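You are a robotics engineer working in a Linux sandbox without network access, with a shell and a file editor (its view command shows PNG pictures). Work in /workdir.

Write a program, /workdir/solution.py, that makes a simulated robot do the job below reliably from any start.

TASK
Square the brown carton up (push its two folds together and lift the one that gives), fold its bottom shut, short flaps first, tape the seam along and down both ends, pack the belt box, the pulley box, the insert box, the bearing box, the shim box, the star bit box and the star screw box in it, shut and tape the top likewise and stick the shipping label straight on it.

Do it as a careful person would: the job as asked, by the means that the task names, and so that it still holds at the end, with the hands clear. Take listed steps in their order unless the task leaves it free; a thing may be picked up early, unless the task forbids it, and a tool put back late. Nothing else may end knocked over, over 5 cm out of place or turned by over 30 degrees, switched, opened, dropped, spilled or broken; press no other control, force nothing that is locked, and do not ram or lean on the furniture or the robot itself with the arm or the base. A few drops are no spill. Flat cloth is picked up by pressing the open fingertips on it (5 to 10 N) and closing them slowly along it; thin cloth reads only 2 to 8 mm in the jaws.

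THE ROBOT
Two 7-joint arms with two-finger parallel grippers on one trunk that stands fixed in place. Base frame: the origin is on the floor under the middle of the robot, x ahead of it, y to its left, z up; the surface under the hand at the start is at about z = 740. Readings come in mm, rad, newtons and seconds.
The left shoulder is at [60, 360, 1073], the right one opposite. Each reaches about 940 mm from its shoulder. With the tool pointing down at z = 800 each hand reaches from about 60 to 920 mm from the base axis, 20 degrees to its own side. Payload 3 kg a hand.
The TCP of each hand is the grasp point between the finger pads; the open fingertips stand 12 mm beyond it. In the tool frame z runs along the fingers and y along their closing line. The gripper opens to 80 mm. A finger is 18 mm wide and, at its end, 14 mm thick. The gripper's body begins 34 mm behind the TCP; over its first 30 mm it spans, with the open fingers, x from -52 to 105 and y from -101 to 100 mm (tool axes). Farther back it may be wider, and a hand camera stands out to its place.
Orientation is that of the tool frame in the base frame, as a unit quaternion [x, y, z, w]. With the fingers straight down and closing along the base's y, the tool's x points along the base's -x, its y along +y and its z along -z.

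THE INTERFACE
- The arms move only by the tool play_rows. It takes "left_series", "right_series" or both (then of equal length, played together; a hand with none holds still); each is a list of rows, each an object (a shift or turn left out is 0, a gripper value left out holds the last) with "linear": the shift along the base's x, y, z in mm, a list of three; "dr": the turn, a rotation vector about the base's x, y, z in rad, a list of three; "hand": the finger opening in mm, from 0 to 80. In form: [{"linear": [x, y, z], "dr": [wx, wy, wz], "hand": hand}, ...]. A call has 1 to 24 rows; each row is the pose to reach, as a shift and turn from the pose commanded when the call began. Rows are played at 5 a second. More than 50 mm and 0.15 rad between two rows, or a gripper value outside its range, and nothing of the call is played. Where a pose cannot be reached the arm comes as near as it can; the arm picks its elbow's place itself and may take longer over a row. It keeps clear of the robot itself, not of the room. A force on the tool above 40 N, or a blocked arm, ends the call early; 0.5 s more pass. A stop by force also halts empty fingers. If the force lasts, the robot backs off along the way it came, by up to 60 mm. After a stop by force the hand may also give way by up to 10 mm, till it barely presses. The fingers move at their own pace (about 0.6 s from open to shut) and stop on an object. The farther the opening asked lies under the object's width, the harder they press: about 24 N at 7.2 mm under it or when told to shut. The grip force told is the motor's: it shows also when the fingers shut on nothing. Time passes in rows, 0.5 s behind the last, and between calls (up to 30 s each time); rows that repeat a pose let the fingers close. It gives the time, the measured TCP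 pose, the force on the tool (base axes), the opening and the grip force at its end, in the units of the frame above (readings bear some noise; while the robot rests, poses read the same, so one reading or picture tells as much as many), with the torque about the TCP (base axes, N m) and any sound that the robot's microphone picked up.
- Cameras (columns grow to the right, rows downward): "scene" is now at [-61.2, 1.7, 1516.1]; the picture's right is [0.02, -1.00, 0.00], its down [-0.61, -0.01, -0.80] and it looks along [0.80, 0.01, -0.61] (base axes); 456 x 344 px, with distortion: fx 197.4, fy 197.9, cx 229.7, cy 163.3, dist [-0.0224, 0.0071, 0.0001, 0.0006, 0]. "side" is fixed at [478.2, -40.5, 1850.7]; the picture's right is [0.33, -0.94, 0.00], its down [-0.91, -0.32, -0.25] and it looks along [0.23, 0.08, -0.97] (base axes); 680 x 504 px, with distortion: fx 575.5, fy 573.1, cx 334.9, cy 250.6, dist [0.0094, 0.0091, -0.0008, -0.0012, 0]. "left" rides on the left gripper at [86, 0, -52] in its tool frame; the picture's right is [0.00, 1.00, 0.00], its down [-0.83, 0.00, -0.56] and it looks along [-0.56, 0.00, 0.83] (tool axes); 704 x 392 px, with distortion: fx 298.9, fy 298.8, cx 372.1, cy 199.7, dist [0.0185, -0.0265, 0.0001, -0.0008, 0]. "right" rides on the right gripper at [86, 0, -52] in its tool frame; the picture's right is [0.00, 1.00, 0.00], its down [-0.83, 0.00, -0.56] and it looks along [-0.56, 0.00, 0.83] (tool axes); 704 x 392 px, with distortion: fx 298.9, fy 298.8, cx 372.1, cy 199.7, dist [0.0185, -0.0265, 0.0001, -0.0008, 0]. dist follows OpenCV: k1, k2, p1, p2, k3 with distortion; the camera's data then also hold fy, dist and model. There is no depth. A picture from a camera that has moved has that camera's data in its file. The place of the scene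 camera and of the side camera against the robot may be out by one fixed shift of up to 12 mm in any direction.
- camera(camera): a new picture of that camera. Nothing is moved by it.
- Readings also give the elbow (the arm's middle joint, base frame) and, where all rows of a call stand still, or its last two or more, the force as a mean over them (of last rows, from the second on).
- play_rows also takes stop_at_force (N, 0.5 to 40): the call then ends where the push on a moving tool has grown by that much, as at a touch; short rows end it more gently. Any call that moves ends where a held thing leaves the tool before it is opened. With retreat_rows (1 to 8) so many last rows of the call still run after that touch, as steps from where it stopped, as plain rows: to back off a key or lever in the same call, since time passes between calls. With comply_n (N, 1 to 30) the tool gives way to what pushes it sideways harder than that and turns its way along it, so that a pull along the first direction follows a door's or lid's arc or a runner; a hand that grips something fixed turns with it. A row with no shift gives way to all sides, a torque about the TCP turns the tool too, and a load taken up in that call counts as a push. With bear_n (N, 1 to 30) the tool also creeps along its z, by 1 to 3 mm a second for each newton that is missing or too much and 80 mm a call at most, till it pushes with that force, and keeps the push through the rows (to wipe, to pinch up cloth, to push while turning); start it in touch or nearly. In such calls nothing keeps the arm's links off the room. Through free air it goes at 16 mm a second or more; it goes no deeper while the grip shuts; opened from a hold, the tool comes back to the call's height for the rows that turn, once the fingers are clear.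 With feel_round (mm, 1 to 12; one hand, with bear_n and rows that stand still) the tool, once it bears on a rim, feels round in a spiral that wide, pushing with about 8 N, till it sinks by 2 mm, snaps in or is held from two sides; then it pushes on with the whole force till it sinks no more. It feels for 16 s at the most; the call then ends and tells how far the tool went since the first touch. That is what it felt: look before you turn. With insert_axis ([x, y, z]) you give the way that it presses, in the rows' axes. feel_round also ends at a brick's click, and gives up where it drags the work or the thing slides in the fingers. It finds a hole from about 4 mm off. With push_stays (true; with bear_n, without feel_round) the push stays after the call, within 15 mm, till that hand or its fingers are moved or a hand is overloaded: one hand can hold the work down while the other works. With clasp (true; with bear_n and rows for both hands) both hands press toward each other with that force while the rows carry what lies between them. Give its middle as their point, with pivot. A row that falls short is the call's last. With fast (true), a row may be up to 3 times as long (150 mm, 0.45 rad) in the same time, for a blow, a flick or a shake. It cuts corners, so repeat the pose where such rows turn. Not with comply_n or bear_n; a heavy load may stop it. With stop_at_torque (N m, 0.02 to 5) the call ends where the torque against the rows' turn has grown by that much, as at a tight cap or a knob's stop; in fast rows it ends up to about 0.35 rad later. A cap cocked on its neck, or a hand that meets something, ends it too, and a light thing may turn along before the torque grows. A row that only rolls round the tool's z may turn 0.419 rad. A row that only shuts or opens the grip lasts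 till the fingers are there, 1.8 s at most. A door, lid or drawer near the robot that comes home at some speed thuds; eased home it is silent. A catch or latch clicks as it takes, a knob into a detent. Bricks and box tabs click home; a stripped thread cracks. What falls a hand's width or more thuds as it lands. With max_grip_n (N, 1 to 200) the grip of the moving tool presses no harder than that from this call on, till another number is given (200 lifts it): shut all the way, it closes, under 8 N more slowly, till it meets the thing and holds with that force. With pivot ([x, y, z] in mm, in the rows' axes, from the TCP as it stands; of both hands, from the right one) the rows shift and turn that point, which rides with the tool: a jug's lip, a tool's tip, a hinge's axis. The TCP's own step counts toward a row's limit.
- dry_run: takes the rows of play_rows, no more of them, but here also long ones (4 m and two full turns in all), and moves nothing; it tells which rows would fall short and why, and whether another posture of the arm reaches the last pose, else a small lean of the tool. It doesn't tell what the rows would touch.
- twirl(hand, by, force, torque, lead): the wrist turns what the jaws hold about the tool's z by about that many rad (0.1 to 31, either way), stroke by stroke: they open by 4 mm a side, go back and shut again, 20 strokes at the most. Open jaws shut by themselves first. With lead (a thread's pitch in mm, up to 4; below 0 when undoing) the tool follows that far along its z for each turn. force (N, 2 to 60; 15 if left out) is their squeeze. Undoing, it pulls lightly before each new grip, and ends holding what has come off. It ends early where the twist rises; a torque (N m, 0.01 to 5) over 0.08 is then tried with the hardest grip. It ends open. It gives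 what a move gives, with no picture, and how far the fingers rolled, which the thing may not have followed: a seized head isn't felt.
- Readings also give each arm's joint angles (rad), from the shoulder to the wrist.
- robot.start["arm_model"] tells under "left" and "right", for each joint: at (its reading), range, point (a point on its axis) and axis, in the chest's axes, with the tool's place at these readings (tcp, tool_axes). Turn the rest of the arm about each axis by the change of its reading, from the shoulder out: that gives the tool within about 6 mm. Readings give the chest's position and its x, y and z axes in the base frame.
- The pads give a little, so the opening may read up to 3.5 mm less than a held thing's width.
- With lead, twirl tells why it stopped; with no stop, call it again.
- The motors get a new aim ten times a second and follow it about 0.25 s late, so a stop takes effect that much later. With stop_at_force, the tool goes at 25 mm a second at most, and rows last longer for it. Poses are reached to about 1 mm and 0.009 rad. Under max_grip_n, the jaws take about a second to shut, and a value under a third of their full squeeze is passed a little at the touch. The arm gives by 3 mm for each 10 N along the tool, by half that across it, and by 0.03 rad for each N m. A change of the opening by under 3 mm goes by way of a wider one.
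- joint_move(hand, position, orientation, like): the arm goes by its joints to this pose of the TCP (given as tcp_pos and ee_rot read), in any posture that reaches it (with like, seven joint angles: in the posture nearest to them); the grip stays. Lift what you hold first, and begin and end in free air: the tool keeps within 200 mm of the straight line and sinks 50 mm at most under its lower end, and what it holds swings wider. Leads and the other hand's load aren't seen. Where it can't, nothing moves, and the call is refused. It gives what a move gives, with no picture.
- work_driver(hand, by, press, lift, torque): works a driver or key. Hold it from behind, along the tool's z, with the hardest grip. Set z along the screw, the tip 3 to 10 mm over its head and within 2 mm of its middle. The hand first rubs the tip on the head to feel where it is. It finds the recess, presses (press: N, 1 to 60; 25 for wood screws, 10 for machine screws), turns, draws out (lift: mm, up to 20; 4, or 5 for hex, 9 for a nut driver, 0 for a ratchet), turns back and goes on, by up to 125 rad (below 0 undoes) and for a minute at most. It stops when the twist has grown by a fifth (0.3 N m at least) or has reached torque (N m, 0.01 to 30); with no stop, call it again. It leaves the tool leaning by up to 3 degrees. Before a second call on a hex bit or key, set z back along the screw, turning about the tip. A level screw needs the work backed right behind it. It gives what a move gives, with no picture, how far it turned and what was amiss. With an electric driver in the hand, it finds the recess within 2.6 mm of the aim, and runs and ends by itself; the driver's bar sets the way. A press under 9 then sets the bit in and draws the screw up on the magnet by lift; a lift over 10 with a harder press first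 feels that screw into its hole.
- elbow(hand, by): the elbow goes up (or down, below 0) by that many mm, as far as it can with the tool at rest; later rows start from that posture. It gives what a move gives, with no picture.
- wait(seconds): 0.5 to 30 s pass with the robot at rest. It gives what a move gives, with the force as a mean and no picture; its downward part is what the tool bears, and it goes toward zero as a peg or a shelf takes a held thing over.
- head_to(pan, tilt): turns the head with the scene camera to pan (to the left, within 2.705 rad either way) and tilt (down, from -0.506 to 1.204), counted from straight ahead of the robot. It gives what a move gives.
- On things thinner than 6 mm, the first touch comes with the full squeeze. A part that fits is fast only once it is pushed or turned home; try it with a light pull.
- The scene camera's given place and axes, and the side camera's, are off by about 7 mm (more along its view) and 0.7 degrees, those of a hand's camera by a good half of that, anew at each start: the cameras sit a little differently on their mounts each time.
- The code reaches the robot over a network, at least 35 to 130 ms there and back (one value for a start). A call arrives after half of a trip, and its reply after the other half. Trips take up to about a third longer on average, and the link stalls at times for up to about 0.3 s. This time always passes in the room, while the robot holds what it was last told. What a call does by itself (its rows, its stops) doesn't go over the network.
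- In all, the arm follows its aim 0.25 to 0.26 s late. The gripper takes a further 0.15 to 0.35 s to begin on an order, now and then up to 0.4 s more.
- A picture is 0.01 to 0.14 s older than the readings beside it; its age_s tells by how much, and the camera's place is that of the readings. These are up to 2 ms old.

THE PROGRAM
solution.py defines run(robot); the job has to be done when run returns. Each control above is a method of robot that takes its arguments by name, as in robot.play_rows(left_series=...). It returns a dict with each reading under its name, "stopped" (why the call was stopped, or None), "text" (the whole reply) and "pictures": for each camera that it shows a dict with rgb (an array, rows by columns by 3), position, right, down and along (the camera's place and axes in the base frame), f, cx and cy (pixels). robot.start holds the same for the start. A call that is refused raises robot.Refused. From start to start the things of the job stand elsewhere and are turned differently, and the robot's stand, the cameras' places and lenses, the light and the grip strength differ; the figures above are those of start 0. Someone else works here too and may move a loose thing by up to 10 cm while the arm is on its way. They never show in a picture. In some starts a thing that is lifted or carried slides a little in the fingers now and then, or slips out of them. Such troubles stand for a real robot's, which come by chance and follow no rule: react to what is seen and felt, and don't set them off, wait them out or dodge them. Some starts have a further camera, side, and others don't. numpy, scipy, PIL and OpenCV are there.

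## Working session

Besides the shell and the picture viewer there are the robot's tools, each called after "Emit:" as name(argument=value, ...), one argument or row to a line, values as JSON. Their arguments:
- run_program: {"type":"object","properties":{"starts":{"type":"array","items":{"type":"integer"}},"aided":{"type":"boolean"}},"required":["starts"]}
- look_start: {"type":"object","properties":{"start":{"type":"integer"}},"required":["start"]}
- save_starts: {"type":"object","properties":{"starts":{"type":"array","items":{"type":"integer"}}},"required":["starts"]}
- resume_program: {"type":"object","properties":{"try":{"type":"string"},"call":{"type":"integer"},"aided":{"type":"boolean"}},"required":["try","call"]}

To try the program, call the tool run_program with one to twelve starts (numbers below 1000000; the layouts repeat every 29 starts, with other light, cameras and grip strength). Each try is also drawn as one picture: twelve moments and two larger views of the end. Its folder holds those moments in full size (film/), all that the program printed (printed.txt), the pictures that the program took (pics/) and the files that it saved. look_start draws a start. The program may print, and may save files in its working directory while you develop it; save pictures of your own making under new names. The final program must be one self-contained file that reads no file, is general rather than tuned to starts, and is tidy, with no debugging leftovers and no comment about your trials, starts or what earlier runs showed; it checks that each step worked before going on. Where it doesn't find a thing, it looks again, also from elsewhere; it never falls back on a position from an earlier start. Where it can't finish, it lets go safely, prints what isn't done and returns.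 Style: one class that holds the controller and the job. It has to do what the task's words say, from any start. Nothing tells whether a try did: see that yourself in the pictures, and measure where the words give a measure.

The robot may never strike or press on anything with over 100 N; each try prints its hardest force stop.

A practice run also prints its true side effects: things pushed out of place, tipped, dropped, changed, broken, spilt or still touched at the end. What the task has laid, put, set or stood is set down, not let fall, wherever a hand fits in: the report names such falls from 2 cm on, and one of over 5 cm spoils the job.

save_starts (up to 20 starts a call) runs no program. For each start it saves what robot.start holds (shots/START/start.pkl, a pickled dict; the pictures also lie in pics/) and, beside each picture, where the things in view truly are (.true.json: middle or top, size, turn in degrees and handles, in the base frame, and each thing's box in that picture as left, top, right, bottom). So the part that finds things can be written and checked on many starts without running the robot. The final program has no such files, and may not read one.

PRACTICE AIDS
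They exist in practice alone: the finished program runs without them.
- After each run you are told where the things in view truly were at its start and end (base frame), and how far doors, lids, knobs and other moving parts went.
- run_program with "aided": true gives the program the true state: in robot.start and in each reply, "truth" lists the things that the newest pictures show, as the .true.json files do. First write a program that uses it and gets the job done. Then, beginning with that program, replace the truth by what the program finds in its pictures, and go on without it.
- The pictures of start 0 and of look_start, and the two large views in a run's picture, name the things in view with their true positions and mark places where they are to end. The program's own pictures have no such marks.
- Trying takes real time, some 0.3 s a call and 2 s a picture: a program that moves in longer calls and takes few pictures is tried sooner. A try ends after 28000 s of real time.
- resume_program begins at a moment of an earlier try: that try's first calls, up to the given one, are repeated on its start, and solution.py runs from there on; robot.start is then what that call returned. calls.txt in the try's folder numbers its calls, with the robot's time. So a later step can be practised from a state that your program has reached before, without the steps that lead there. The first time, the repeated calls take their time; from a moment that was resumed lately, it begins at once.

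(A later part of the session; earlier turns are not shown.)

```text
truly, at the start (base frame, mm): brown carton middle [653.0, 141.0, 742.0], turned -78.0 degrees; belt box middle [735.0, 332.0, 754.0], turned -92.0 degrees; brown carton inside top [610.0, 132.0, 823.0], turned -78.0 degrees; pulley box middle [810.0, 327.0, 755.0], turned -100.0 degrees; insert box middle [637.0, 314.0, 751.0], turned -99.0 degrees; bearing box middle [648.0, 459.0, 754.0], turned -97.0 degrees; shim box middle [885.0, 427.0, 750.0], turned -105.0 degrees; star bit box middle [804.0, 414.0, 750.0], turned -122.0 degrees; star screw box middle [737.0, 419.0, 751.0], turned -96.0 degrees; shipping label middle [757.0, -399.0, 815.0], turned -118.0 degrees; brown carton back bottom flap middle [596.0, -34.0, 751.0], turned to 0.0 degrees (shut 90.0, open 0.0); brown carton back wall middle [686.0, -15.0, 751.0], turned to 178.0 degrees (shut 90.0, open 0.0); brown carton back top flap middle [775.0, 3.0, 751.0], turned to 0.0 degrees (shut 90.0, open 0.0); brown carton front bottom flap middle [564.0, 123.0, 742.0], turned to 0.0 degrees (shut 90.0, open 0.0); brown carton left bottom flap middle [561.0, 153.0, 748.0], turned to 0.0 degrees (shut 90.0, open 0.0); brown carton left wall middle [647.0, 171.0, 748.0], turned to 2.0 degrees (shut 90.0, open 0.0)
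truly, at the end (base frame, mm): brown carton middle [651.0, -86.0, 792.0], turned 169.0 degrees; belt box middle [658.0, -37.0, 757.0], turned 78.0 degrees; brown carton inside top [667.0, -5.0, 748.0], turned 169.0 degrees; pulley box middle [674.0, 37.0, 758.0], turned -101.0 degrees; insert box middle [657.0, -41.0, 782.0], turned 78.0 degrees; bearing box middle [673.0, 36.0, 787.0], turned -102.0 degrees; shim box middle [658.0, -44.0, 803.0], turned 78.0 degrees; star bit box middle [673.0, 32.0, 811.0], turned -102.0 degrees; star screw box middle [656.0, -41.0, 824.0], turned 78.0 degrees; shipping label middle [617.0, -34.0, 845.0], turned -102.0 degrees; brown carton back top flap middle [673.0, 35.0, 843.0], turned to 89.8 degrees (shut 90.0, open 0.0); brown carton front top flap middle [659.0, -46.0, 843.0], turned to 90.0 degrees (shut 90.0, open 0.0); brown carton right top flap middle [596.0, 9.0, 839.0], turned to 89.7 degrees (shut 90.0, open 0.0); brown carton left top flap middle [736.0, -19.0, 839.0], turned to 89.7 degrees (shut 90.0, open 0.0); brown carton back wall middle [681.0, 75.0, 792.0], turned to 90.5 degrees (shut 90.0, open 0.0); red tape gun middle [710.0, -236.0, 769.0], turned 2.0 degrees
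truly, parts that move: brown carton back bottom flap turns from 90 (shut) to 0 (open) degrees: 0 at the start, -43.7 to 90.3 on the way, 89.9 at the end; brown carton back wall turns from 90 (shut) to 0 (open) degrees: 178 at the start, 89.7 to 178 on the way, 90.5 at the end; brown carton back top flap turns from 90 (shut) to 0 (open) degrees: 0 at the start, -89.9 to 90.3 on the way, 89.8 at the end; brown carton front bottom flap turns from 90 (shut) to 0 (open) degrees: 0 at the start, -42.6 to 90.3 on the way, 90 at the end; brown carton left bottom flap turns from 90 (shut) to 0 (open) degrees: 0 at the start, -7.1 to 95.8 on the way, 89.7 at the end; brown carton left wall turns from 90 (shut) to 0 (open) degrees: 2 at the start, 2 to 135 on the way, 89.5 at the end; brown carton left top flap turns from 90 (shut) to 0 (open) degrees: 0 at the start, -38.2 to 95.2 on the way, 89.7 at the end; brown carton front top flap turns from 90 (shut) to 0 (open) degrees: 0 at the start, -89.2 to 90.3 on the way, 90 at the end
The carton is packed, taped and labelled.

start 207: the program ran to its end; ended at 1077 s after 562 calls; force stops 0; side effects: none; picture: runs/121_start207/film.png
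truly, at the start (base frame, mm): brown carton middle [711.0, 90.0, 742.0], turned -84.0 degrees; belt box middle [681.0, 300.0, 754.0], turned -77.0 degrees; brown carton inside top [667.0, 86.0, 823.0], turned -84.0 degrees; pulley box middle [803.0, 265.0, 755.0], turned -97.0 degrees; insert box middle [587.0, 284.0, 751.0], turned -77.0 degrees; bearing box middle [647.0, 447.0, 754.0], turned -102.0 degrees; shim box middle [878.0, 337.0, 750.0], turned -116.0 degrees; star bit box middle [851.0, 443.0, 750.0], turned -126.0 degrees; star screw box middle [714.0, 464.0, 751.0], turned -103.0 degrees; shipping label middle [724.0, -432.0, 815.0], turned -100.0 degrees; brown carton back bottom flap middle [636.0, -78.0, 751.0], turned to 0.0 degrees (shut 90.0, open 0.0); brown carton right bottom flap middle [643.0, -108.0, 745.0], turned to -0.0 degrees (shut 90.0, open 0.0); brown carton front bottom flap middle [620.0, 81.0, 742.0], turned to 0.0 degrees (shut 90.0, open 0.0); brown carton left bottom flap middle [621.0, 111.0, 748.0], turned to 0.0 degrees (shut 90.0, open 0.0); brown carton back wall middle [727.0, -69.0, 751.0], turned to 178.0 degrees (shut 90.0, open 0.0); brown carton left wall middle [708.0, 120.0, 748.0], turned to 2.0 degrees (shut 90.0, open 0.0)
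truly, at the end (base frame, mm): brown carton middle [649.0, -92.0, 792.0], turned 170.0 degrees; belt box middle [654.0, -37.0, 757.0], turned 80.0 degrees; brown carton inside top [664.0, -11.0, 748.0], turned 170.0 degrees; pulley box middle [669.0, 32.0, 758.0], turned -10.0 degrees; insert box middle [656.0, -44.0, 782.0], turned 80.0 degrees; bearing box middle [667.0, 27.0, 787.0], turned -100.0 degrees; shim box middle [658.0, -46.0, 803.0], turned 79.0 degrees; star bit box middle [668.0, 24.0, 811.0], turned -100.0 degrees; star screw box middle [656.0, -44.0, 824.0], turned 79.0 degrees; shipping label middle [611.0, -41.0, 845.0], turned -100.0 degrees; brown carton back top flap middle [668.0, 30.0, 843.0], turned to 89.8 degrees (shut 90.0, open 0.0); brown carton front top flap middle [656.0, -52.0, 843.0], turned to 90.0 degrees (shut 90.0, open 0.0); brown carton back wall middle [675.0, 70.0, 792.0], turned to 91.3 degrees (shut 90.0, open 0.0); brown carton right top flap middle [592.0, 2.0, 839.0], turned to 89.7 degrees (shut 90.0, open 0.0); brown carton left top flap middle [732.0, -24.0, 839.0], turned to 89.7 degrees (shut 90.0, open 0.0); brown carton right wall middle [552.0, 9.0, 792.0], turned to 88.7 degrees (shut 90.0, open 0.0)
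truly, parts that move: brown carton back bottom flap turns from 90 (shut) to 0 (open) degrees: 0 at the start, -43.7 to 90.3 on the way, 90 at the end; brown carton right bottom flap turns from 90 (shut) to 0 (open) degrees: -0 at the start, -6.5 to 96.2 on the way, 89.7 at the end; brown carton front bottom flap turns from 90 (shut) to 0 (open) degrees: 0 at the start, -44.2 to 90.3 on the way, 90 at the end; brown carton left bottom flap turns from 90 (shut) to 0 (open) degrees: 0 at the start, -6.3 to 95.5 on the way, 89.7 at the end; brown carton back wall turns from 90 (shut) to 0 (open) degrees: 178 at the start, 90.1 to 178 on the way, 91.3 at the end; brown carton left wall turns from 90 (shut) to 0 (open) degrees: 2 at the start, 2 to 135 on the way, 88.7 at the end; brown carton left top flap turns from 90 (shut) to 0 (open) degrees: 0 at the start, -36.6 to 95.5 on the way, 89.7 at the end; brown carton right wall turns from 90 (shut) to 0 (open) degrees: 2 at the start, 2 to 135 on the way, 88.7 at the end
The carton is packed, taped and labelled.

start 232: the program ran to its end; ended at 1059 s after 561 calls; force stops 0; side effects: none; picture: runs/121_start232/film.png
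truly, at the start (base frame, mm): brown carton middle [679.0, 139.0, 742.0], turned -76.0 degrees; belt box middle [710.0, 320.0, 754.0], turned -92.0 degrees; brown carton inside top [635.0, 128.0, 823.0], turned -76.0 degrees; pulley box middle [809.0, 323.0, 755.0], turned -88.0 degrees; insert box middle [632.0, 320.0, 751.0], turned -75.0 degrees; bearing box middle [608.0, 424.0, 754.0], turned -93.0 degrees; shim box middle [876.0, 266.0, 750.0], turned -94.0 degrees; star bit box middle [792.0, 470.0, 750.0], turned -62.0 degrees; star screw box middle [713.0, 413.0, 751.0], turned -67.0 degrees; shipping label middle [810.0, -419.0, 815.0], turned -85.0 degrees; brown carton back bottom flap middle [629.0, -38.0, 751.0], turned to 0.0 degrees (shut 90.0, open 0.0); brown carton back wall middle [718.0, -16.0, 751.0], turned to 178.0 degrees (shut 90.0, open 0.0); brown carton front bottom flap middle [590.0, 117.0, 742.0], turned to 0.0 degrees (shut 90.0, open 0.0); brown carton left bottom flap middle [586.0, 147.0, 748.0], turned to 0.0 degrees (shut 90.0, open 0.0); red tape gun middle [744.0, -241.0, 769.0], turned 2.0 degrees; brown carton back top flap middle [806.0, 7.0, 751.0], turned to 0.0 degrees (shut 90.0, open 0.0)
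truly, at the end (base frame, mm): brown carton middle [651.0, -93.0, 792.0], turned 169.0 degrees; belt box middle [659.0, -49.0, 757.0], turned 78.0 degrees; brown carton inside top [667.0, -13.0, 748.0], turned 169.0 degrees; pulley box middle [676.0, 35.0, 758.0], turned -101.0 degrees; insert box middle [656.0, -52.0, 782.0], turned 76.0 degrees; bearing box middle [675.0, 32.0, 787.0], turned -101.0 degrees; shim box middle [657.0, -53.0, 803.0], turned 168.0 degrees; star bit box middle [672.0, 28.0, 811.0], turned -100.0 degrees; star screw box middle [657.0, -54.0, 824.0], turned 78.0 degrees; shipping label middle [618.0, -42.0, 845.0], turned -101.0 degrees; brown carton back top flap middle [673.0, 28.0, 843.0], turned to 89.8 degrees (shut 90.0, open 0.0); brown carton front top flap middle [659.0, -53.0, 843.0], turned to 90.0 degrees (shut 90.0, open 0.0); brown carton right top flap middle [597.0, 2.0, 839.0], turned to 89.7 degrees (shut 90.0, open 0.0); brown carton left top flap middle [736.0, -27.0, 839.0], turned to 89.7 degrees (shut 90.0, open 0.0); brown carton back wall middle [681.0, 68.0, 792.0], turned to 90.8 degrees (shut 90.0, open 0.0); brown carton left wall middle [776.0, -34.0, 792.0], turned to 89.2 degrees (shut 90.0, open 0.0)
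truly, parts that move: brown carton back bottom flap turns from 90 (shut) to 0 (open) degrees: 0 at the start, -43.9 to 90.3 on the way, 90 at the end; brown carton back wall turns from 90 (shut) to 0 (open) degrees: 178 at the start, 89.8 to 178 on the way, 90.8 at the end; brown carton front bottom flap turns from 90 (shut) to 0 (open) degrees: 0 at the start, -42.7 to 90.3 on the way, 90 at the end; brown carton left bottom flap turns from 90 (shut) to 0 (open) degrees: 0 at the start, -6.4 to 95.5 on the way, 89.7 at the end; brown carton back top flap turns from 90 (shut) to 0 (open) degrees: 0 at the start, -88.6 to 90.3 on the way, 89.8 at the end; brown carton left wall turns from 90 (shut) to 0 (open) degrees: 2 at the start, 2 to 135 on the way, 89.2 at the end; brown carton left top flap turns from 90 (shut) to 0 (open) degrees: 0 at the start, -36.2 to 95.2 on the way, 89.7 at the end; brown carton front top flap turns from 90 (shut) to 0 (open) degrees: 0 at the start, -89.1 to 90.3 on the way, 90 at the end
The carton is packed, taped and labelled.

start 233: the program ran to its end; ended at 1093 s after 598 calls; force stops 0; side effects: none; picture: runs/121_start233/film.png
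truly, at the start (base frame, mm): brown carton middle [668.0, 97.0, 742.0], turned -91.0 degrees; belt box middle [726.0, 313.0, 754.0], turned -77.0 degrees; brown carton inside top [623.0, 98.0, 823.0], turned -91.0 degrees; pulley box middle [816.0, 326.0, 755.0], turned -87.0 degrees; insert box middle [619.0, 280.0, 751.0], turned -105.0 degrees; bearing box middle [601.0, 445.0, 754.0], turned -100.0 degrees; shim box middle [912.0, 330.0, 750.0], turned -75.0 degrees; star bit box middle [831.0, 425.0, 750.0], turned -91.0 degrees; star screw box middle [720.0, 464.0, 751.0], turned -80.0 degrees; shipping label middle [852.0, -417.0, 815.0], turned -106.0 degrees; brown carton back bottom flap middle [575.0, -62.0, 751.0], turned to 0.0 degrees (shut 90.0, open 0.0); brown carton left bottom flap middle [581.0, 128.0, 748.0], turned to 0.0 degrees (shut 90.0, open 0.0); brown carton left wall middle [668.0, 127.0, 748.0], turned to 2.0 degrees (shut 90.0, open 0.0); brown carton front bottom flap middle [576.0, 98.0, 742.0], turned to 0.0 degrees (shut 90.0, open 0.0); brown carton back wall middle [666.0, -63.0, 751.0], turned to 178.0 degrees (shut 90.0, open 0.0); brown carton left top flap middle [755.0, 127.0, 748.0], turned to 0.0 degrees (shut 90.0, open 0.0)
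truly, at the end (base frame, mm): brown carton middle [648.0, -91.0, 792.0], turned 169.0 degrees; belt box middle [653.0, -42.0, 757.0], turned 79.0 degrees; brown carton inside top [664.0, -11.0, 748.0], turned 169.0 degrees; pulley box middle [668.0, 32.0, 758.0], turned -10.0 degrees; insert box middle [655.0, -44.0, 782.0], turned 79.0 degrees; bearing box middle [669.0, 30.0, 787.0], turned -100.0 degrees; shim box middle [654.0, -47.0, 803.0], turned 169.0 degrees; star bit box middle [668.0, 27.0, 811.0], turned -100.0 degrees; star screw box middle [655.0, -49.0, 824.0], turned 79.0 degrees; shipping label middle [608.0, -38.0, 845.0], turned -101.0 degrees; brown carton back top flap middle [667.0, 30.0, 843.0], turned to 89.9 degrees (shut 90.0, open 0.0); brown carton front top flap middle [656.0, -51.0, 843.0], turned to 90.1 degrees (shut 90.0, open 0.0); brown carton right top flap middle [592.0, 4.0, 839.0], turned to 89.8 degrees (shut 90.0, open 0.0); brown carton back wall middle [675.0, 70.0, 792.0], turned to 91.7 degrees (shut 90.0, open 0.0); brown carton left top flap middle [731.0, -25.0, 839.0], turned to 89.8 degrees (shut 90.0, open 0.0); brown carton right wall middle [552.0, 11.0, 792.0], turned to 88.3 degrees (shut 90.0, open 0.0)
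truly, parts that move: brown carton back bottom flap turns from 90 (shut) to 0 (open) degrees: 0 at the start, -42.3 to 90.3 on the way, 90 at the end; brown carton left bottom flap turns from 90 (shut) to 0 (open) degrees: 0 at the start, -6.2 to 95.5 on the way, 89.7 at the end; brown carton left wall turns from 90 (shut) to 0 (open) degrees: 2 at the start, 2 to 135 on the way, 88.3 at the end; brown carton front bottom flap turns from 90 (shut) to 0 (open) degrees: 0 at the start, -42 to 90.3 on the way, 90 at the end; brown carton back wall turns from 90 (shut) to 0 (open) degrees: 178 at the start, 90 to 178 on the way, 91.7 at the end; brown carton left top flap turns from 90 (shut) to 0 (open) degrees: 0 at the start, -37.6 to 96.2 on the way, 89.8 at the end; brown carton back top flap turns from 90 (shut) to 0 (open) degrees: 0 at the start, -89.2 to 90.3 on the way, 89.9 at the end; brown carton front top flap turns from 90 (shut) to 0 (open) degrees: 0 at the start, -89.3 to 90.3 on the way, 90.1 at the end
The carton is packed, taped and labelled.

start 234: the program ran to its end; ended at 1099 s after 569 calls; force stops 0; side effects: none; picture: runs/121_start234/film.png
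truly, at the start (base frame, mm): brown carton middle [670.0, 127.0, 742.0], turned -70.0 degrees; belt box middle [698.0, 315.0, 754.0], turned -72.0 degrees; brown carton inside top [628.0, 112.0, 823.0], turned -70.0 degrees; pulley box middle [810.0, 304.0, 755.0], turned -91.0 degrees; insert box middle [621.0, 295.0, 751.0], turned -93.0 degrees; bearing box middle [638.0, 415.0, 754.0], turned -118.0 degrees; shim box middle [900.0, 284.0, 750.0], turned -105.0 degrees; star bit box middle [835.0, 425.0, 750.0], turned -76.0 degrees; star screw box middle [724.0, 465.0, 751.0], turned -68.0 degrees; shipping label middle [885.0, -400.0, 815.0], turned -92.0 degrees; brown carton left bottom flap middle [577.0, 125.0, 748.0], turned to 0.0 degrees (shut 90.0, open 0.0); brown carton left wall middle [660.0, 155.0, 748.0], turned to 2.0 degrees (shut 90.0, open 0.0); brown carton front bottom flap middle [584.0, 96.0, 742.0], turned to 0.0 degrees (shut 90.0, open 0.0); brown carton left top flap middle [742.0, 185.0, 748.0], turned to 0.0 degrees (shut 90.0, open 0.0); brown carton back bottom flap middle [639.0, -55.0, 751.0], turned to 0.0 degrees (shut 90.0, open 0.0); brown carton front top flap middle [756.0, 158.0, 742.0], turned to 0.0 degrees (shut 90.0, open 0.0)
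truly, at the end (base frame, mm): brown carton middle [651.0, -92.0, 792.0], turned 169.0 degrees; belt box middle [659.0, -45.0, 757.0], turned 79.0 degrees; brown carton inside top [667.0, -12.0, 748.0], turned 169.0 degrees; pulley box middle [673.0, 34.0, 758.0], turned -11.0 degrees; insert box middle [658.0, -48.0, 782.0], turned 79.0 degrees; bearing box middle [674.0, 32.0, 787.0], turned -101.0 degrees; shim box middle [658.0, -50.0, 803.0], turned 169.0 degrees; star bit box middle [671.0, 27.0, 811.0], turned -99.0 degrees; star screw box middle [657.0, -50.0, 824.0], turned 79.0 degrees; shipping label middle [615.0, -41.0, 845.0], turned -101.0 degrees; brown carton front top flap middle [659.0, -52.0, 843.0], turned to 90.0 degrees (shut 90.0, open 0.0); brown carton back top flap middle [673.0, 29.0, 843.0], turned to 89.8 degrees (shut 90.0, open 0.0); brown carton right top flap middle [596.0, 3.0, 839.0], turned to 89.7 degrees (shut 90.0, open 0.0); brown carton left top flap middle [736.0, -26.0, 839.0], turned to 89.7 degrees (shut 90.0, open 0.0); brown carton back wall middle [681.0, 69.0, 792.0], turned to 90.8 degrees (shut 90.0, open 0.0); brown carton right wall middle [556.0, 11.0, 792.0], turned to 89.2 degrees (shut 90.0, open 0.0)
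truly, parts that move: brown carton left bottom flap turns from 90 (shut) to 0 (open) degrees: 0 at the start, -6.1 to 96.3 on the way, 89.7 at the end; brown carton left wall turns from 90 (shut) to 0 (open) degrees: 2 at the start, 2 to 135 on the way, 89.2 at the end; brown carton front bottom flap turns from 90 (shut) to 0 (open) degrees: 0 at the start, -42.8 to 90.3 on the way, 90 at the end; brown carton left top flap turns from 90 (shut) to 0 (open) degrees: 0 at the start, -36.9 to 95.5 on the way, 89.7 at the end; brown carton back bottom flap turns from 90 (shut) to 0 (open) degrees: 0 at the start, -43.1 to 90.3 on the way, 90 at the end; brown carton front top flap turns from 90 (shut) to 0 (open) degrees: 0 at the start, -88.7 to 90.3 on the way, 90 at the end; brown carton back wall turns from 90 (shut) to 0 (open) degrees: 178 at the start, 90.1 to 178 on the way, 90.8 at the end; brown carton right bottom flap turns from 90 (shut) to 0 (open) degrees: -0 at the start, -6.7 to 96 on the way, 89.7 at the end
The carton is packed, taped and labelled.

start 235: the program ran to its end; ended at 1036 s after 569 calls; force stops 0; side effects: none; picture: runs/121_start235/film.png
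truly, at the start (base frame, mm): brown carton middle [653.0, 141.0, 742.0], turned -78.0 degrees; belt box middle [735.0, 332.0, 754.0], turned -92.0 degrees; brown carton inside top [610.0, 132.0, 823.0], turned -78.0 degrees; pulley box middle [810.0, 327.0, 755.0], turned -100.0 degrees; insert box middle [637.0, 314.0, 751.0], turned -99.0 degrees; bearing box middle [648.0, 459.0, 754.0], turned -97.0 degrees; shim box middle [885.0, 427.0, 750.0], turned -105.0 degrees; star bit box middle [804.0, 414.0, 750.0], turned -122.0 degrees; star screw box middle [737.0, 419.0, 751.0], turned -96.0 degrees; shipping label middle [757.0, -399.0, 815.0], turned -118.0 degrees; brown carton back bottom flap middle [596.0, -34.0, 751.0], turned to 0.0 degrees (shut 90.0, open 0.0); brown carton front bottom flap middle [564.0, 123.0, 742.0], turned to 0.0 degrees (shut 90.0, open 0.0); brown carton back wall middle [686.0, -15.0, 751.0], turned to 178.0 degrees (shut 90.0, open 0.0); brown carton left bottom flap middle [561.0, 153.0, 748.0], turned to 0.0 degrees (shut 90.0, open 0.0); brown carton left wall middle [647.0, 171.0, 748.0], turned to 2.0 degrees (shut 90.0, open 0.0); brown carton back top flap middle [775.0, 3.0, 751.0], turned to 0.0 degrees (shut 90.0, open 0.0)
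truly, at the end (base frame, mm): brown carton middle [651.0, -88.0, 792.0], turned 169.0 degrees; belt box middle [660.0, -38.0, 757.0], turned 80.0 degrees; brown carton inside top [666.0, -7.0, 748.0], turned 169.0 degrees; pulley box middle [673.0, 38.0, 758.0], turned -100.0 degrees; insert box middle [658.0, -41.0, 782.0], turned 80.0 degrees; bearing box middle [672.0, 35.0, 787.0], turned -100.0 degrees; shim box middle [660.0, -44.0, 803.0], turned 81.0 degrees; star bit box middle [672.0, 32.0, 811.0], turned -100.0 degrees; star screw box middle [659.0, -43.0, 824.0], turned 80.0 degrees; shipping label middle [618.0, -35.0, 845.0], turned -101.0 degrees; brown carton back top flap middle [673.0, 33.0, 843.0], turned to 89.9 degrees (shut 90.0, open 0.0); brown carton front top flap middle [658.0, -48.0, 843.0], turned to 90.0 degrees (shut 90.0, open 0.0); brown carton right top flap middle [596.0, 6.0, 839.0], turned to 89.8 degrees (shut 90.0, open 0.0); brown carton back wall middle [680.0, 73.0, 792.0], turned to 90.3 degrees (shut 90.0, open 0.0); brown carton left top flap middle [735.0, -20.0, 839.0], turned to 89.8 degrees (shut 90.0, open 0.0); red tape gun middle [708.0, -236.0, 769.0], turned 2.0 degrees
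truly, parts that move: brown carton back bottom flap turns from 90 (shut) to 0 (open) degrees: 0 at the start, -42.2 to 90.3 on the way, 90 at the end; brown carton front bottom flap turns from 90 (shut) to 0 (open) degrees: 0 at the start, -44.7 to 90.3 on the way, 90 at the end; brown carton back wall turns from 90 (shut) to 0 (open) degrees: 178 at the start, 90.1 to 178 on the way, 90.3 at the end; brown carton left bottom flap turns from 90 (shut) to 0 (open) degrees: 0 at the start, -6.9 to 96.1 on the way, 89.7 at the end; brown carton left wall turns from 90 (shut) to 0 (open) degrees: 2 at the start, 2 to 135 on the way, 89.7 at the end; brown carton back top flap turns from 90 (shut) to 0 (open) degrees: 0 at the start, -90 to 90.3 on the way, 89.9 at the end; brown carton left top flap turns from 90 (shut) to 0 (open) degrees: 0 at the start, -36.9 to 95.5 on the way, 89.8 at the end; brown carton front top flap turns from 90 (shut) to 0 (open) degrees: 0 at the start, -89.4 to 90.3 on the way, 90 at the end
The carton is packed, taped and labelled.

start 236: the program ran to its end; ended at 1270 s after 685 calls; force stops 0; side effects: none; picture: runs/121_start236/film.png
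truly, at the start (base frame, mm): brown carton middle [711.0, 90.0, 742.0], turned -84.0 degrees; belt box middle [681.0, 300.0, 754.0], turned -77.0 degrees; brown carton inside top [667.0, 86.0, 823.0], turned -84.0 degrees; pulley box middle [803.0, 265.0, 755.0], turned -97.0 degrees; insert box middle [587.0, 284.0, 751.0], turned -77.0 degrees; bearing box middle [647.0, 447.0, 754.0], turned -102.0 degrees; shim box middle [878.0, 337.0, 750.0], turned -116.0 degrees; star bit box middle [851.0, 443.0, 750.0], turned -126.0 degrees; star screw box middle [714.0, 464.0, 751.0], turned -103.0 degrees; shipping label middle [724.0, -432.0, 815.0], turned -100.0 degrees; brown carton back bottom flap middle [636.0, -78.0, 751.0], turned to 0.0 degrees (shut 90.0, open 0.0); brown carton back wall middle [727.0, -69.0, 751.0], turned to 178.0 degrees (shut 90.0, open 0.0); brown carton front bottom flap middle [620.0, 81.0, 742.0], turned to 0.0 degrees (shut 90.0, open 0.0); brown carton left bottom flap middle [621.0, 111.0, 748.0], turned to 0.0 degrees (shut 90.0, open 0.0); brown carton left wall middle [708.0, 120.0, 748.0], turned to 2.0 degrees (shut 90.0, open 0.0); brown carton back top flap middle [818.0, -60.0, 751.0], turned to 0.0 degrees (shut 90.0, open 0.0)
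truly, at the end (base frame, mm): brown carton middle [652.0, -91.0, 792.0], turned 169.0 degrees; belt box middle [658.0, -36.0, 757.0], turned 79.0 degrees; pulley box middle [673.0, 31.0, 758.0], turned 170.0 degrees; insert box middle [659.0, -45.0, 782.0], turned 170.0 degrees; bearing box middle [674.0, 30.0, 787.0], turned -100.0 degrees; shim box middle [659.0, -42.0, 803.0], turned 80.0 degrees; star bit box middle [671.0, 27.0, 811.0], turned -100.0 degrees; star screw box middle [657.0, -48.0, 824.0], turned 79.0 degrees; shipping label middle [615.0, -40.0, 845.0], turned -101.0 degrees; brown carton front top flap middle [660.0, -51.0, 843.0], turned to 90.0 degrees (shut 90.0, open 0.0); brown carton back top flap middle [671.0, 31.0, 843.0], turned to 89.8 degrees (shut 90.0, open 0.0); brown carton right top flap middle [596.0, 4.0, 839.0], turned to 89.7 degrees (shut 90.0, open 0.0); brown carton left top flap middle [735.0, -24.0, 839.0], turned to 89.7 degrees (shut 90.0, open 0.0); brown carton back wall middle [679.0, 71.0, 792.0], turned to 91.5 degrees (shut 90.0, open 0.0); brown carton right wall middle [556.0, 11.0, 792.0], turned to 88.5 degrees (shut 90.0, open 0.0); brown carton left wall middle [775.0, -31.0, 792.0], turned to 88.5 degrees (shut 90.0, open 0.0)
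truly, parts that move: brown carton back bottom flap turns from 90 (shut) to 0 (open) degrees: 0 at the start, -42.3 to 90.3 on the way, 90 at the end; brown carton back wall turns from 90 (shut) to 0 (open) degrees: 178 at the start, 90.4 to 178 on the way, 91.5 at the end; brown carton front bottom flap turns from 90 (shut) to 0 (open) degrees: 0 at the start, -43.8 to 90.3 on the way, 90 at the end; brown carton left bottom flap turns from 90 (shut) to 0 (open) degrees: 0 at the start, -6.9 to 95.9 on the way, 89.7 at the end; brown carton left wall turns from 90 (shut) to 0 (open) degrees: 2 at the start, 2 to 135 on the way, 88.5 at the end; brown carton back top flap turns from 90 (shut) to 0 (open) degrees: 0 at the start, -87.2 to 90.3 on the way, 89.8 at the end; brown carton left top flap turns from 90 (shut) to 0 (open) degrees: 0 at the start, -37.1 to 95.4 on the way, 89.7 at the end; brown carton right wall turns from 90 (shut) to 0 (open) degrees: 2 at the start, 2 to 135 on the way, 88.5 at the end
The carton is packed, taped and labelled.

start 20: the program ran to its end; ended at 1065 s after 569 calls; force stops 0; side effects: none; picture: runs/121_start20/film.png
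truly, at the start (base frame, mm): brown carton middle [725.0, 130.0, 742.0], turned -90.0 degrees; belt box middle [710.0, 320.0, 754.0], turned -92.0 degrees; brown carton inside top [680.0, 130.0, 823.0], turned -90.0 degrees; pulley box middle [800.0, 310.0, 755.0], turned -86.0 degrees; insert box middle [625.0, 315.0, 751.0], turned -87.0 degrees; bearing box middle [640.0, 415.0, 754.0], turned -95.0 degrees; shim box middle [885.0, 340.0, 750.0], turned -88.0 degrees; star bit box middle [805.0, 415.0, 750.0], turned -94.0 degrees; star screw box middle [725.0, 420.0, 751.0], turned -84.0 degrees; shipping label middle [845.0, -380.0, 815.0], turned -90.0 degrees; brown carton back bottom flap middle [634.0, -30.0, 751.0], turned to 0.0 degrees (shut 90.0, open 0.0); brown carton back wall middle [725.0, -30.0, 751.0], turned to 178.0 degrees (shut 90.0, open 0.0); red tape gun middle [744.0, -241.0, 769.0], turned 2.0 degrees; brown carton front bottom flap middle [634.0, 130.0, 742.0], turned to 0.0 degrees (shut 90.0, open 0.0); brown carton left bottom flap middle [638.0, 160.0, 748.0], turned to 0.0 degrees (shut 90.0, open 0.0); brown carton back top flap middle [816.0, -30.0, 751.0], turned to 0.0 degrees (shut 90.0, open 0.0)
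truly, at the end (base frame, mm): brown carton middle [656.0, -89.0, 792.0], turned 168.0 degrees; belt box middle [667.0, -38.0, 757.0], turned 78.0 degrees; brown carton inside top [674.0, -9.0, 748.0], turned 168.0 degrees; pulley box middle [682.0, 33.0, 758.0], turned -12.0 degrees; insert box middle [665.0, -43.0, 782.0], turned 77.0 degrees; bearing box middle [682.0, 33.0, 787.0], turned -102.0 degrees; shim box middle [666.0, -45.0, 803.0], turned 167.0 degrees; star bit box middle [682.0, 29.0, 811.0], turned -102.0 degrees; star screw box middle [666.0, -44.0, 824.0], turned 77.0 degrees; shipping label middle [618.0, -36.0, 845.0], turned -102.0 degrees; brown carton front top flap middle [665.0, -49.0, 843.0], turned to 90.1 degrees (shut 90.0, open 0.0); brown carton back top flap middle [680.0, 32.0, 843.0], turned to 89.8 degrees (shut 90.0, open 0.0); brown carton left top flap middle [742.0, -24.0, 839.0], turned to 89.8 degrees (shut 90.0, open 0.0); brown carton right top flap middle [603.0, 7.0, 839.0], turned to 89.8 degrees (shut 90.0, open 0.0); brown carton back wall middle [689.0, 71.0, 792.0], turned to 90.8 degrees (shut 90.0, open 0.0); brown carton right wall middle [563.0, 15.0, 792.0], turned to 89.2 degrees (shut 90.0, open 0.0)
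truly, parts that move: brown carton back bottom flap turns from 90 (shut) to 0 (open) degrees: 0 at the start, -43.9 to 90.3 on the way, 90 at the end; brown carton back wall turns from 90 (shut) to 0 (open) degrees: 178 at the start, 45 to 178 on the way, 90.8 at the end; brown carton front bottom flap turns from 90 (shut) to 0 (open) degrees: 0 at the start, -42.6 to 90.3 on the way, 90 at the end; brown carton left bottom flap turns from 90 (shut) to 0 (open) degrees: 0 at the start, -6.2 to 95.7 on the way, 89.7 at the end; brown carton back top flap turns from 90 (shut) to 0 (open) degrees: 0 at the start, -90.1 to 90.3 on the way, 89.8 at the end; brown carton left wall turns from 90 (shut) to 0 (open) degrees: 2 at the start, 2 to 135 on the way, 89.2 at the end; brown carton left top flap turns from 90 (shut) to 0 (open) degrees: 0 at the start, -37.4 to 97.4 on the way, 89.8 at the end; brown carton right wall turns from 90 (shut) to 0 (open) degrees: 2 at the start, 2 to 135 on the way, 89.2 at the end
The carton is packed, taped and labelled.

start 21: the program ran to its end; ended at 1239 s after 665 calls; force stops 1, the hardest at 40 N; side effects: none; picture: runs/121_start21/film.png
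truly, at the start (base frame, mm): brown carton middle [725.0, 130.0, 742.0], turned -90.0 degrees; belt box middle [710.0, 320.0, 754.0], turned -92.0 degrees; brown carton inside top [680.0, 130.0, 823.0], turned -90.0 degrees; pulley box middle [800.0, 310.0, 755.0], turned -86.0 degrees; insert box middle [625.0, 315.0, 751.0], turned -87.0 degrees; bearing box middle [640.0, 415.0, 754.0], turned -95.0 degrees; shim box middle [885.0, 340.0, 750.0], turned -88.0 degrees; star bit box middle [805.0, 415.0, 750.0], turned -94.0 degrees; star screw box middle [725.0, 420.0, 751.0], turned -84.0 degrees; shipping label middle [845.0, -380.0, 815.0], turned -90.0 degrees; brown carton left bottom flap middle [638.0, 160.0, 748.0], turned to 0.0 degrees (shut 90.0, open 0.0); brown carton back bottom flap middle [634.0, -30.0, 751.0], turned to 0.0 degrees (shut 90.0, open 0.0); brown carton front bottom flap middle [634.0, 130.0, 742.0], turned to 0.0 degrees (shut 90.0, open 0.0); brown carton left wall middle [725.0, 160.0, 748.0], turned to 2.0 degrees (shut 90.0, open 0.0)
truly, at the end (base frame, mm): brown carton middle [653.0, -90.0, 792.0], turned 170.0 degrees; belt box middle [659.0, -40.0, 757.0], turned -100.0 degrees; brown carton inside top [667.0, -10.0, 748.0], turned 170.0 degrees; pulley box middle [672.0, 30.0, 758.0], turned -9.0 degrees; insert box middle [658.0, -46.0, 782.0], turned 80.0 degrees; bearing box middle [670.0, 32.0, 787.0], turned -99.0 degrees; shim box middle [658.0, -47.0, 803.0], turned 170.0 degrees; star bit box middle [671.0, 26.0, 811.0], turned -100.0 degrees; star screw box middle [658.0, -45.0, 824.0], turned 80.0 degrees; shipping label middle [615.0, -41.0, 845.0], turned -100.0 degrees; brown carton front top flap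 middle [660.0, -50.0, 843.0], turned to 90.1 degrees (shut 90.0, open 0.0); brown carton back top flap middle [670.0, 31.0, 843.0], turned to 89.9 degrees (shut 90.0, open 0.0); brown carton right top flap middle [595.0, 4.0, 839.0], turned to 89.8 degrees (shut 90.0, open 0.0); brown carton left top flap middle [735.0, -23.0, 839.0], turned to 89.8 degrees (shut 90.0, open 0.0); brown carton back wall middle [677.0, 71.0, 792.0], turned to 91.4 degrees (shut 90.0, open 0.0); brown carton right wall middle [555.0, 10.0, 792.0], turned to 88.6 degrees (shut 90.0, open 0.0)
truly, parts that move: brown carton left bottom flap turns from 90 (shut) to 0 (open) degrees: 0 at the start, -6 to 95.1 on the way, 89.7 at the end; brown carton back bottom flap turns from 90 (shut) to 0 (open) degrees: 0 at the start, -41.7 to 90.3 on the way, 90 at the end; brown carton front bottom flap turns from 90 (shut) to 0 (open) degrees: 0 at the start, -44.8 to 90.3 on the way, 90 at the end; brown carton left wall turns from 90 (shut) to 0 (open) degrees: 2 at the start, 2 to 135 on the way, 88.6 at the end; brown carton back wall turns from 90 (shut) to 0 (open) degrees: 178 at the start, 45 to 178 on the way, 91.4 at the end; brown carton left top flap turns from 90 (shut) to 0 (open) degrees: 0 at the start, -34.8 to 96.3 on the way, 89.8 at the end; brown carton right wall turns from 90 (shut) to 0 (open) degrees: 2 at the start, 2 to 135 on the way, 88.6 at the end; brown carton front top flap turns from 90 (shut) to 0 (open) degrees: 0 at the start, -89.5 to 90.3 on the way, 90.1 at the end
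The carton is packed, taped and labelled.
```

```bash
cd /workdir; ls runs/121_start21; head -5 runs/121_start21/calls.txt; for d in runs/121_start*; do echo "$d $(wc -l < $d/calls.txt) $(grep -ciE 'left the tool' $d/calls.txt) $(grep -ci thud $d/calls.txt)"; done; grep -niE 'stop|limit' runs/121_start21/calls.txt | head
```

```text
calls.txt
film
film.png
pics
printed.txt
solution.py
1 1.3 s play_rows
2 4.0 s play_rows
3 5.1 s wait
4 5.2 s camera
5 8.6 s play_rows
runs/121_start20 569 0 0
runs/121_start203 627 0 0
runs/121_start204 573 0 0
runs/121_start205 560 0 0
runs/121_start206 577 0 0
runs/121_start207 562 0 0
runs/121_start21 665 0 0
runs/121_start232 561 0 0
runs/121_start233 598 0 0
runs/121_start234 569 0 0
runs/121_start235 569 0 0
runs/121_start236 685 0 0
```

View /workdir/runs/121_start21/film.png

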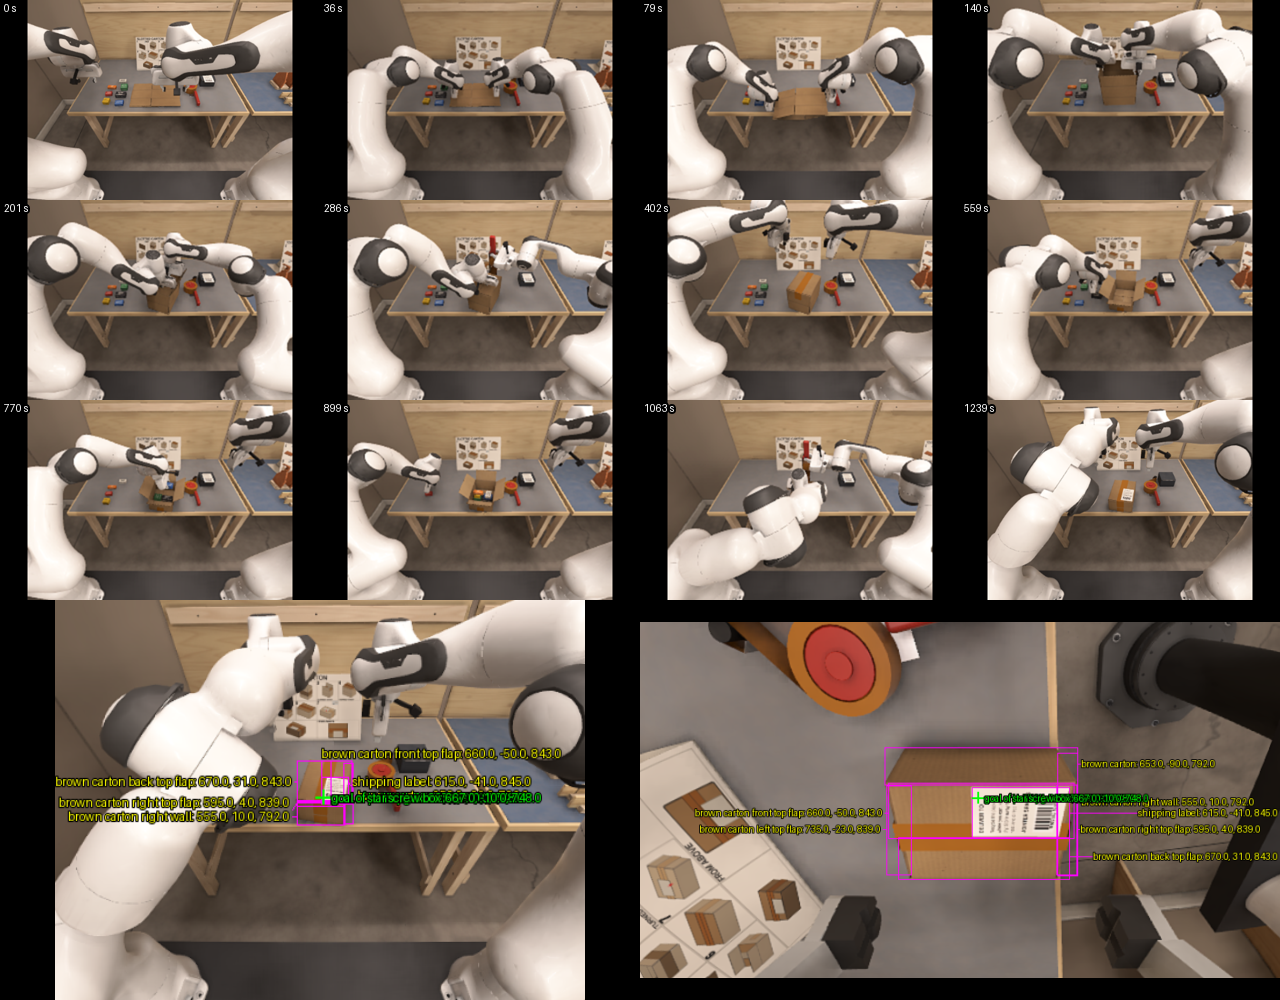

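```bash
cd /workdir && cat > dev/seq.py <<'E'
import sys,glob,re,difflib,os
def seq(d):
    L=[l.split() for l in open(d+'/calls.txt')]
    return L,[l[3] for l in L]
ref=seq(sys.argv[1])
for d in sys.argv[2:]:
    L,s=seq(d); out=[]
    # blocks between camera calls
    sm=difflib.SequenceMatcher(None,ref[1],s,autojunk=False)
    for tag,a,b,c,e in sm.get_opcodes():
        if tag!='equal' and abs((e-c)-(b-a))>=5: out.append('#%d(%ss)%+d'%(c+1,L[min(c,len(L)-1)][1],(e-c)-(b-a)))
    print(d,' '.join(out))
E
python3 dev/seq.py runs/121_start205 runs/121_start*; awk '$4!="play_rows" && $4!="wait"{printf "%s:%d%s ",$1,$2,substr($4,1,1)}' runs/121_start21/calls.txt; echo; echo; awk '$4!="play_rows" && $4!="wait"{printf "%s:%d%s ",$1,$2,substr($4,1,1)}' runs/121_start20/calls.txt; cat dev/tail.py | head -70
```

```text
runs/121_start20 
runs/121_start203 #308(584.4s)+26 #338(630.3s)+40
runs/121_start204 #470(884.1s)-5 #508(967.8s)+12
runs/121_start205 
runs/121_start206 #132(259.4s)+10
runs/121_start207 
runs/121_start21 #255(500.2s)+99
runs/121_start232 
runs/121_start233 #449(845.2s)+10 #460(866.8s)+29
runs/121_start234 #328(645.2s)+5
runs/121_start235 #132(258.7s)+10
runs/121_start236 #300(578.9s)+6 #393(738.2s)+110
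4:5c 7:9c 9:10c 12:15c 15:19c 18:25c 22:31c 24:32c 32:45c 34:46c 51:85c 53:86c 55:93j 56:97j 72:157c 74:158c 77:160c 79:161c 88:178c 90:179c 91:180j 99:208c 101:209c 117:246c 119:247c 123:252c 127:257c 133:267c 143:283c 164:318c 200:398c 202:400c 205:402c 207:403c 223:438c 225:439c 228:441c 230:442c 231:444j 240:472c 242:473c 251:495c 253:496c 256:501j 259:503c 263:507c 273:529j 274:532j 277:536c 279:537c 283:543c 286:547c 289:551c 299:571c 302:575c 305:579c 315:600c 318:604c 321:608c 331:631c 334:635c 337:639c 347:659c 350:662c 353:666c 355:675j 358:677c 362:681c 375:713j 378:715c 382:720c 394:749j 397:751c 401:755c 414:785j 417:787c 421:791c 433:819j 436:821c 440:827c 443:829c 456:863j 459:865c 463:869c 475:894j 478:896c 482:900c 495:930c 497:931c 498:934j 507:964c 509:965c 527:1007c 529:1008c 533:1013c 537:1016c 543:1026c 551:1039c 572:1074c 607:1153c 609:1154c 612:1157c 613:1160j 639:1210j 663:1237c 665:1238c 

4:4c 7:8c 9:9c 12:13c 15:17c 18:24c 22:30c 24:31c 32:43c 34:45c 51:83c 53:84c 55:90j 56:95j 72:154c 74:155c 77:158c 79:159c 88:174c 90:175c 91:176j 99:203c 101:204c 117:243c 119:244c 123:249c 127:253c 133:262c 145:280c 166:315c 201:395c 203:396c 206:398c 208:400c 224:435c 226:436c 229:439c 231:441c 232:442j 241:470c 243:471c 252:493c 254:494c 257:500j 260:502c 264:506c 277:539j 280:541c 284:546c 296:575j 299:577c 303:581c 316:612j 319:614c 323:618c 335:644j 338:646c 342:652c 355:684j 358:686c 362:691c 374:715j 377:717c 381:721c 394:751c 396:752c 397:754j 406:785c 408:786c 426:828c 428:829c 432:834c 436:838c 442:847c 450:861c 470:894c 505:974c 507:975c 510:978c 511:980j 539:1032j 567:1063c 569:1064c 

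# ---------------- development tail ----------------
import pickle, time, traceback
np.set_printoptions(precision=1, suppress=True, linewidth=200)
class Proxy:
    def __init__(s, r): s.r = r; s.start = r.start; s.Refused = r.Refused; s.n = 0; s.truth = {}; s.last = None; s.log = open('log.txt', 'w'); s.jl = open('joints.txt', 'w')
    def __getattr__(s, k):
        def f(**a):
            o = getattr(s.r, k)(**a); s.n += 1
            if k == 'camera':
                s.last = o['pictures'][a['camera']]; s.truth.update({t['name']: t for t in o.get('truth', [])}); s.now = {t['name']: t for t in o.get('truth', [])}
            else:
                ex = [l for l in o['text'].split('\n') if not l.startswith(('t:', 'left_', 'right_', 'chest', 'head', 'left joints', 'right joints', 'stops so far', 'hardest press'))]
                import inspect
                fr = [x for x in inspect.stack(0) if x.function not in ('f', 'play', 'move', 'go', 'both', 'fingers', 'wait', 'rise', 'carry', 'swing', 'lead_roller')][0]
                s.log.write('%d %s:%d t%.0f ' % (s.n + BASE, fr.function, fr.lineno, o['t']) + ' | '.join('%s F%s g%.1f' % (np.array(o[h + '_tcp_pos']), np.array(o.get(h + '_mean force', o[h + '_contact_force'])), o[h + '_finger_gap']) for h in HANDS) + ' Tz%.2f %s\n' % ((np.array(o['right_torque']) @ Rotation.from_quat(o['right_ee_rot']).as_matrix())[2], ex or '')); s.log.flush()
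                s.jl.write('%d %s:%d ' % (s.n + BASE, fr.function, fr.lineno) + ' | '.join('%s e%s' % (' '.join('%.2f' % v for v in o[h + '_joint angles']), np.array(o[h + '_elbow']).round()) for h in HANDS) + '\n'); s.jl.flush()
                ex = [l for l in ex if not l.startswith(('heard: rip', 'heard: snap')) and not ('stop_at_force' in a and l.startswith('stopped'))]
                if ex: print('  #%d %s:%d' % (s.n + BASE, fr.function, fr.lineno), str(ex)[:260])
            return o
        return f
class Dev(Packer):
    k = 0
    def look(s, hand):
        v = super().look(hand); s.k += 1; v['k'] = s.k
        pickle.dump(dict(picture=s.robot.last, hand=hand, pose=s.pose(hand), gap=s.gap(hand), truth=s.robot.now, white=dict(s.white), mounts=s.mounts, stage=s.stage,
                         state=dict(lying=s.lying, centre=s.centre, yaw=s.yaw, flaps=s.flaps.copy(), hinge=s.hinge, face=s.face)), open('v%03d.pkl' % s.k, 'wb'))
        return v
    def true(s):
        if not s.robot.truth: return {}
        s.robot.truth = {}
        try: s.robot.camera(camera='side')
        except s.robot.Refused: s.robot.camera(camera='scene')
        return s.robot.truth
    def say(s, *a):
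        if VERBOSE: print(*a)
        print(*a, file=s.robot.log)
    def match_lying(s, views, calibrate=False):
        m = super().match_lying(views, calibrate); T = s.true(); k = T.get('brown carton inside'); e = ''
        if k:
            w = T.get('brown carton left wall') or T.get('brown carton right wall'); c = T.get('brown carton')
            p = c['centre'][:2] if c else np.array(k['top'][:2]) + 45 * np.array([-sin(k['yaw']), cos(k['yaw'])])
            tr = np.r_[p, k['yaw'], w['now']]; e = 'err %s' % (s.lying - tr)
            if USE_TRUTH: s.lying = tr; m = 1 + m
        s.say('  lying v%d' % views[-1]['k'], s.lying, e, 'm%.2f' % m, s.mounts.ravel() if calibrate else ''); return m
    def match_standing(s, views):
        m = super().match_standing(views); T = s.true(); k = T.get('brown carton inside'); e = ''
        if k:
            end = 'bottom' if s.hinge == HINGE_INVERTED else 'top'
            fl = [T.get('brown carton %s %s flap' % (n, end), {}).get('now', np.nan) for n in (('left', 'right', 'back', 'front') if end == 'bottom' else ('right', 'left', 'back', 'front'))]
            tr = np.r_[k['top'][:2], wrap(k['yaw'], -10, 180)]; e = 'err %s true %s' % (np.r_[s.centre[:2], s.yaw] - tr, np.array(fl))
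            if USE_TRUTH: s.set_carton(*tr); s.flaps = np.where(np.isnan(fl), s.flaps, fl); m = 1 + m
        s.say('  stand v%d' % views[-1]['k'], np.r_[s.centre[:2], s.yaw], s.flaps, e, 'm%.2f' % m); return m
    def cmp(s, name, r, views, conv, period):
        k = s.robot.truth.get(name); e = ''
        if k:
            tr = np.r_[conv(k), 1]; e = 'err %s' % (None if r is None else np.r_[r[:2] - tr[:2], wrap(r[2] - tr[2], 0, period)])
            if USE_TRUTH: r = tr
        s.say('  %s v%d' % (name, views['k']), r, e, ''); return r
    def find_gun(s, views):
        return s.cmp('red tape gun', super().find_gun(views), views, lambda k: np.r_[np.array(k['centre'][:2]) + (rot(Z, k['yaw'] - 2) @ (-87, -20.3, 0))[:2], k['yaw']], 360)
    def find_label(s, views, h):
        return s.cmp('shipping label', super().find_label(views, h), views, lambda k: np.r_[k['centre'][:2], k['yaw'] + 90], 180)
    def find_box(s, views, colour, size, *a):
        return s.cmp([b[0] for b in BOXES if b[1] == colour][0], super().find_box(views, colour, size, *a), views, lambda k: np.r_[k['centre'][:2], k['yaw']], 90 if size[0] == size[1] else 180)
    def measure_gun(s):
        super().measure_gun(); r=s.gun_seat[:,0]; k=s.true().get('red tape gun')
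        s.say('  seat droop %.1f twist %.1f'%(10-np.degrees(np.arcsin(r[2])),np.degrees(np.arcsin(r[1]))), (np.array(k['centre'])-s.pose('right')[0])@s.pose('right')[1]@s.gun_seat if k else '')
    def steps(s):
```

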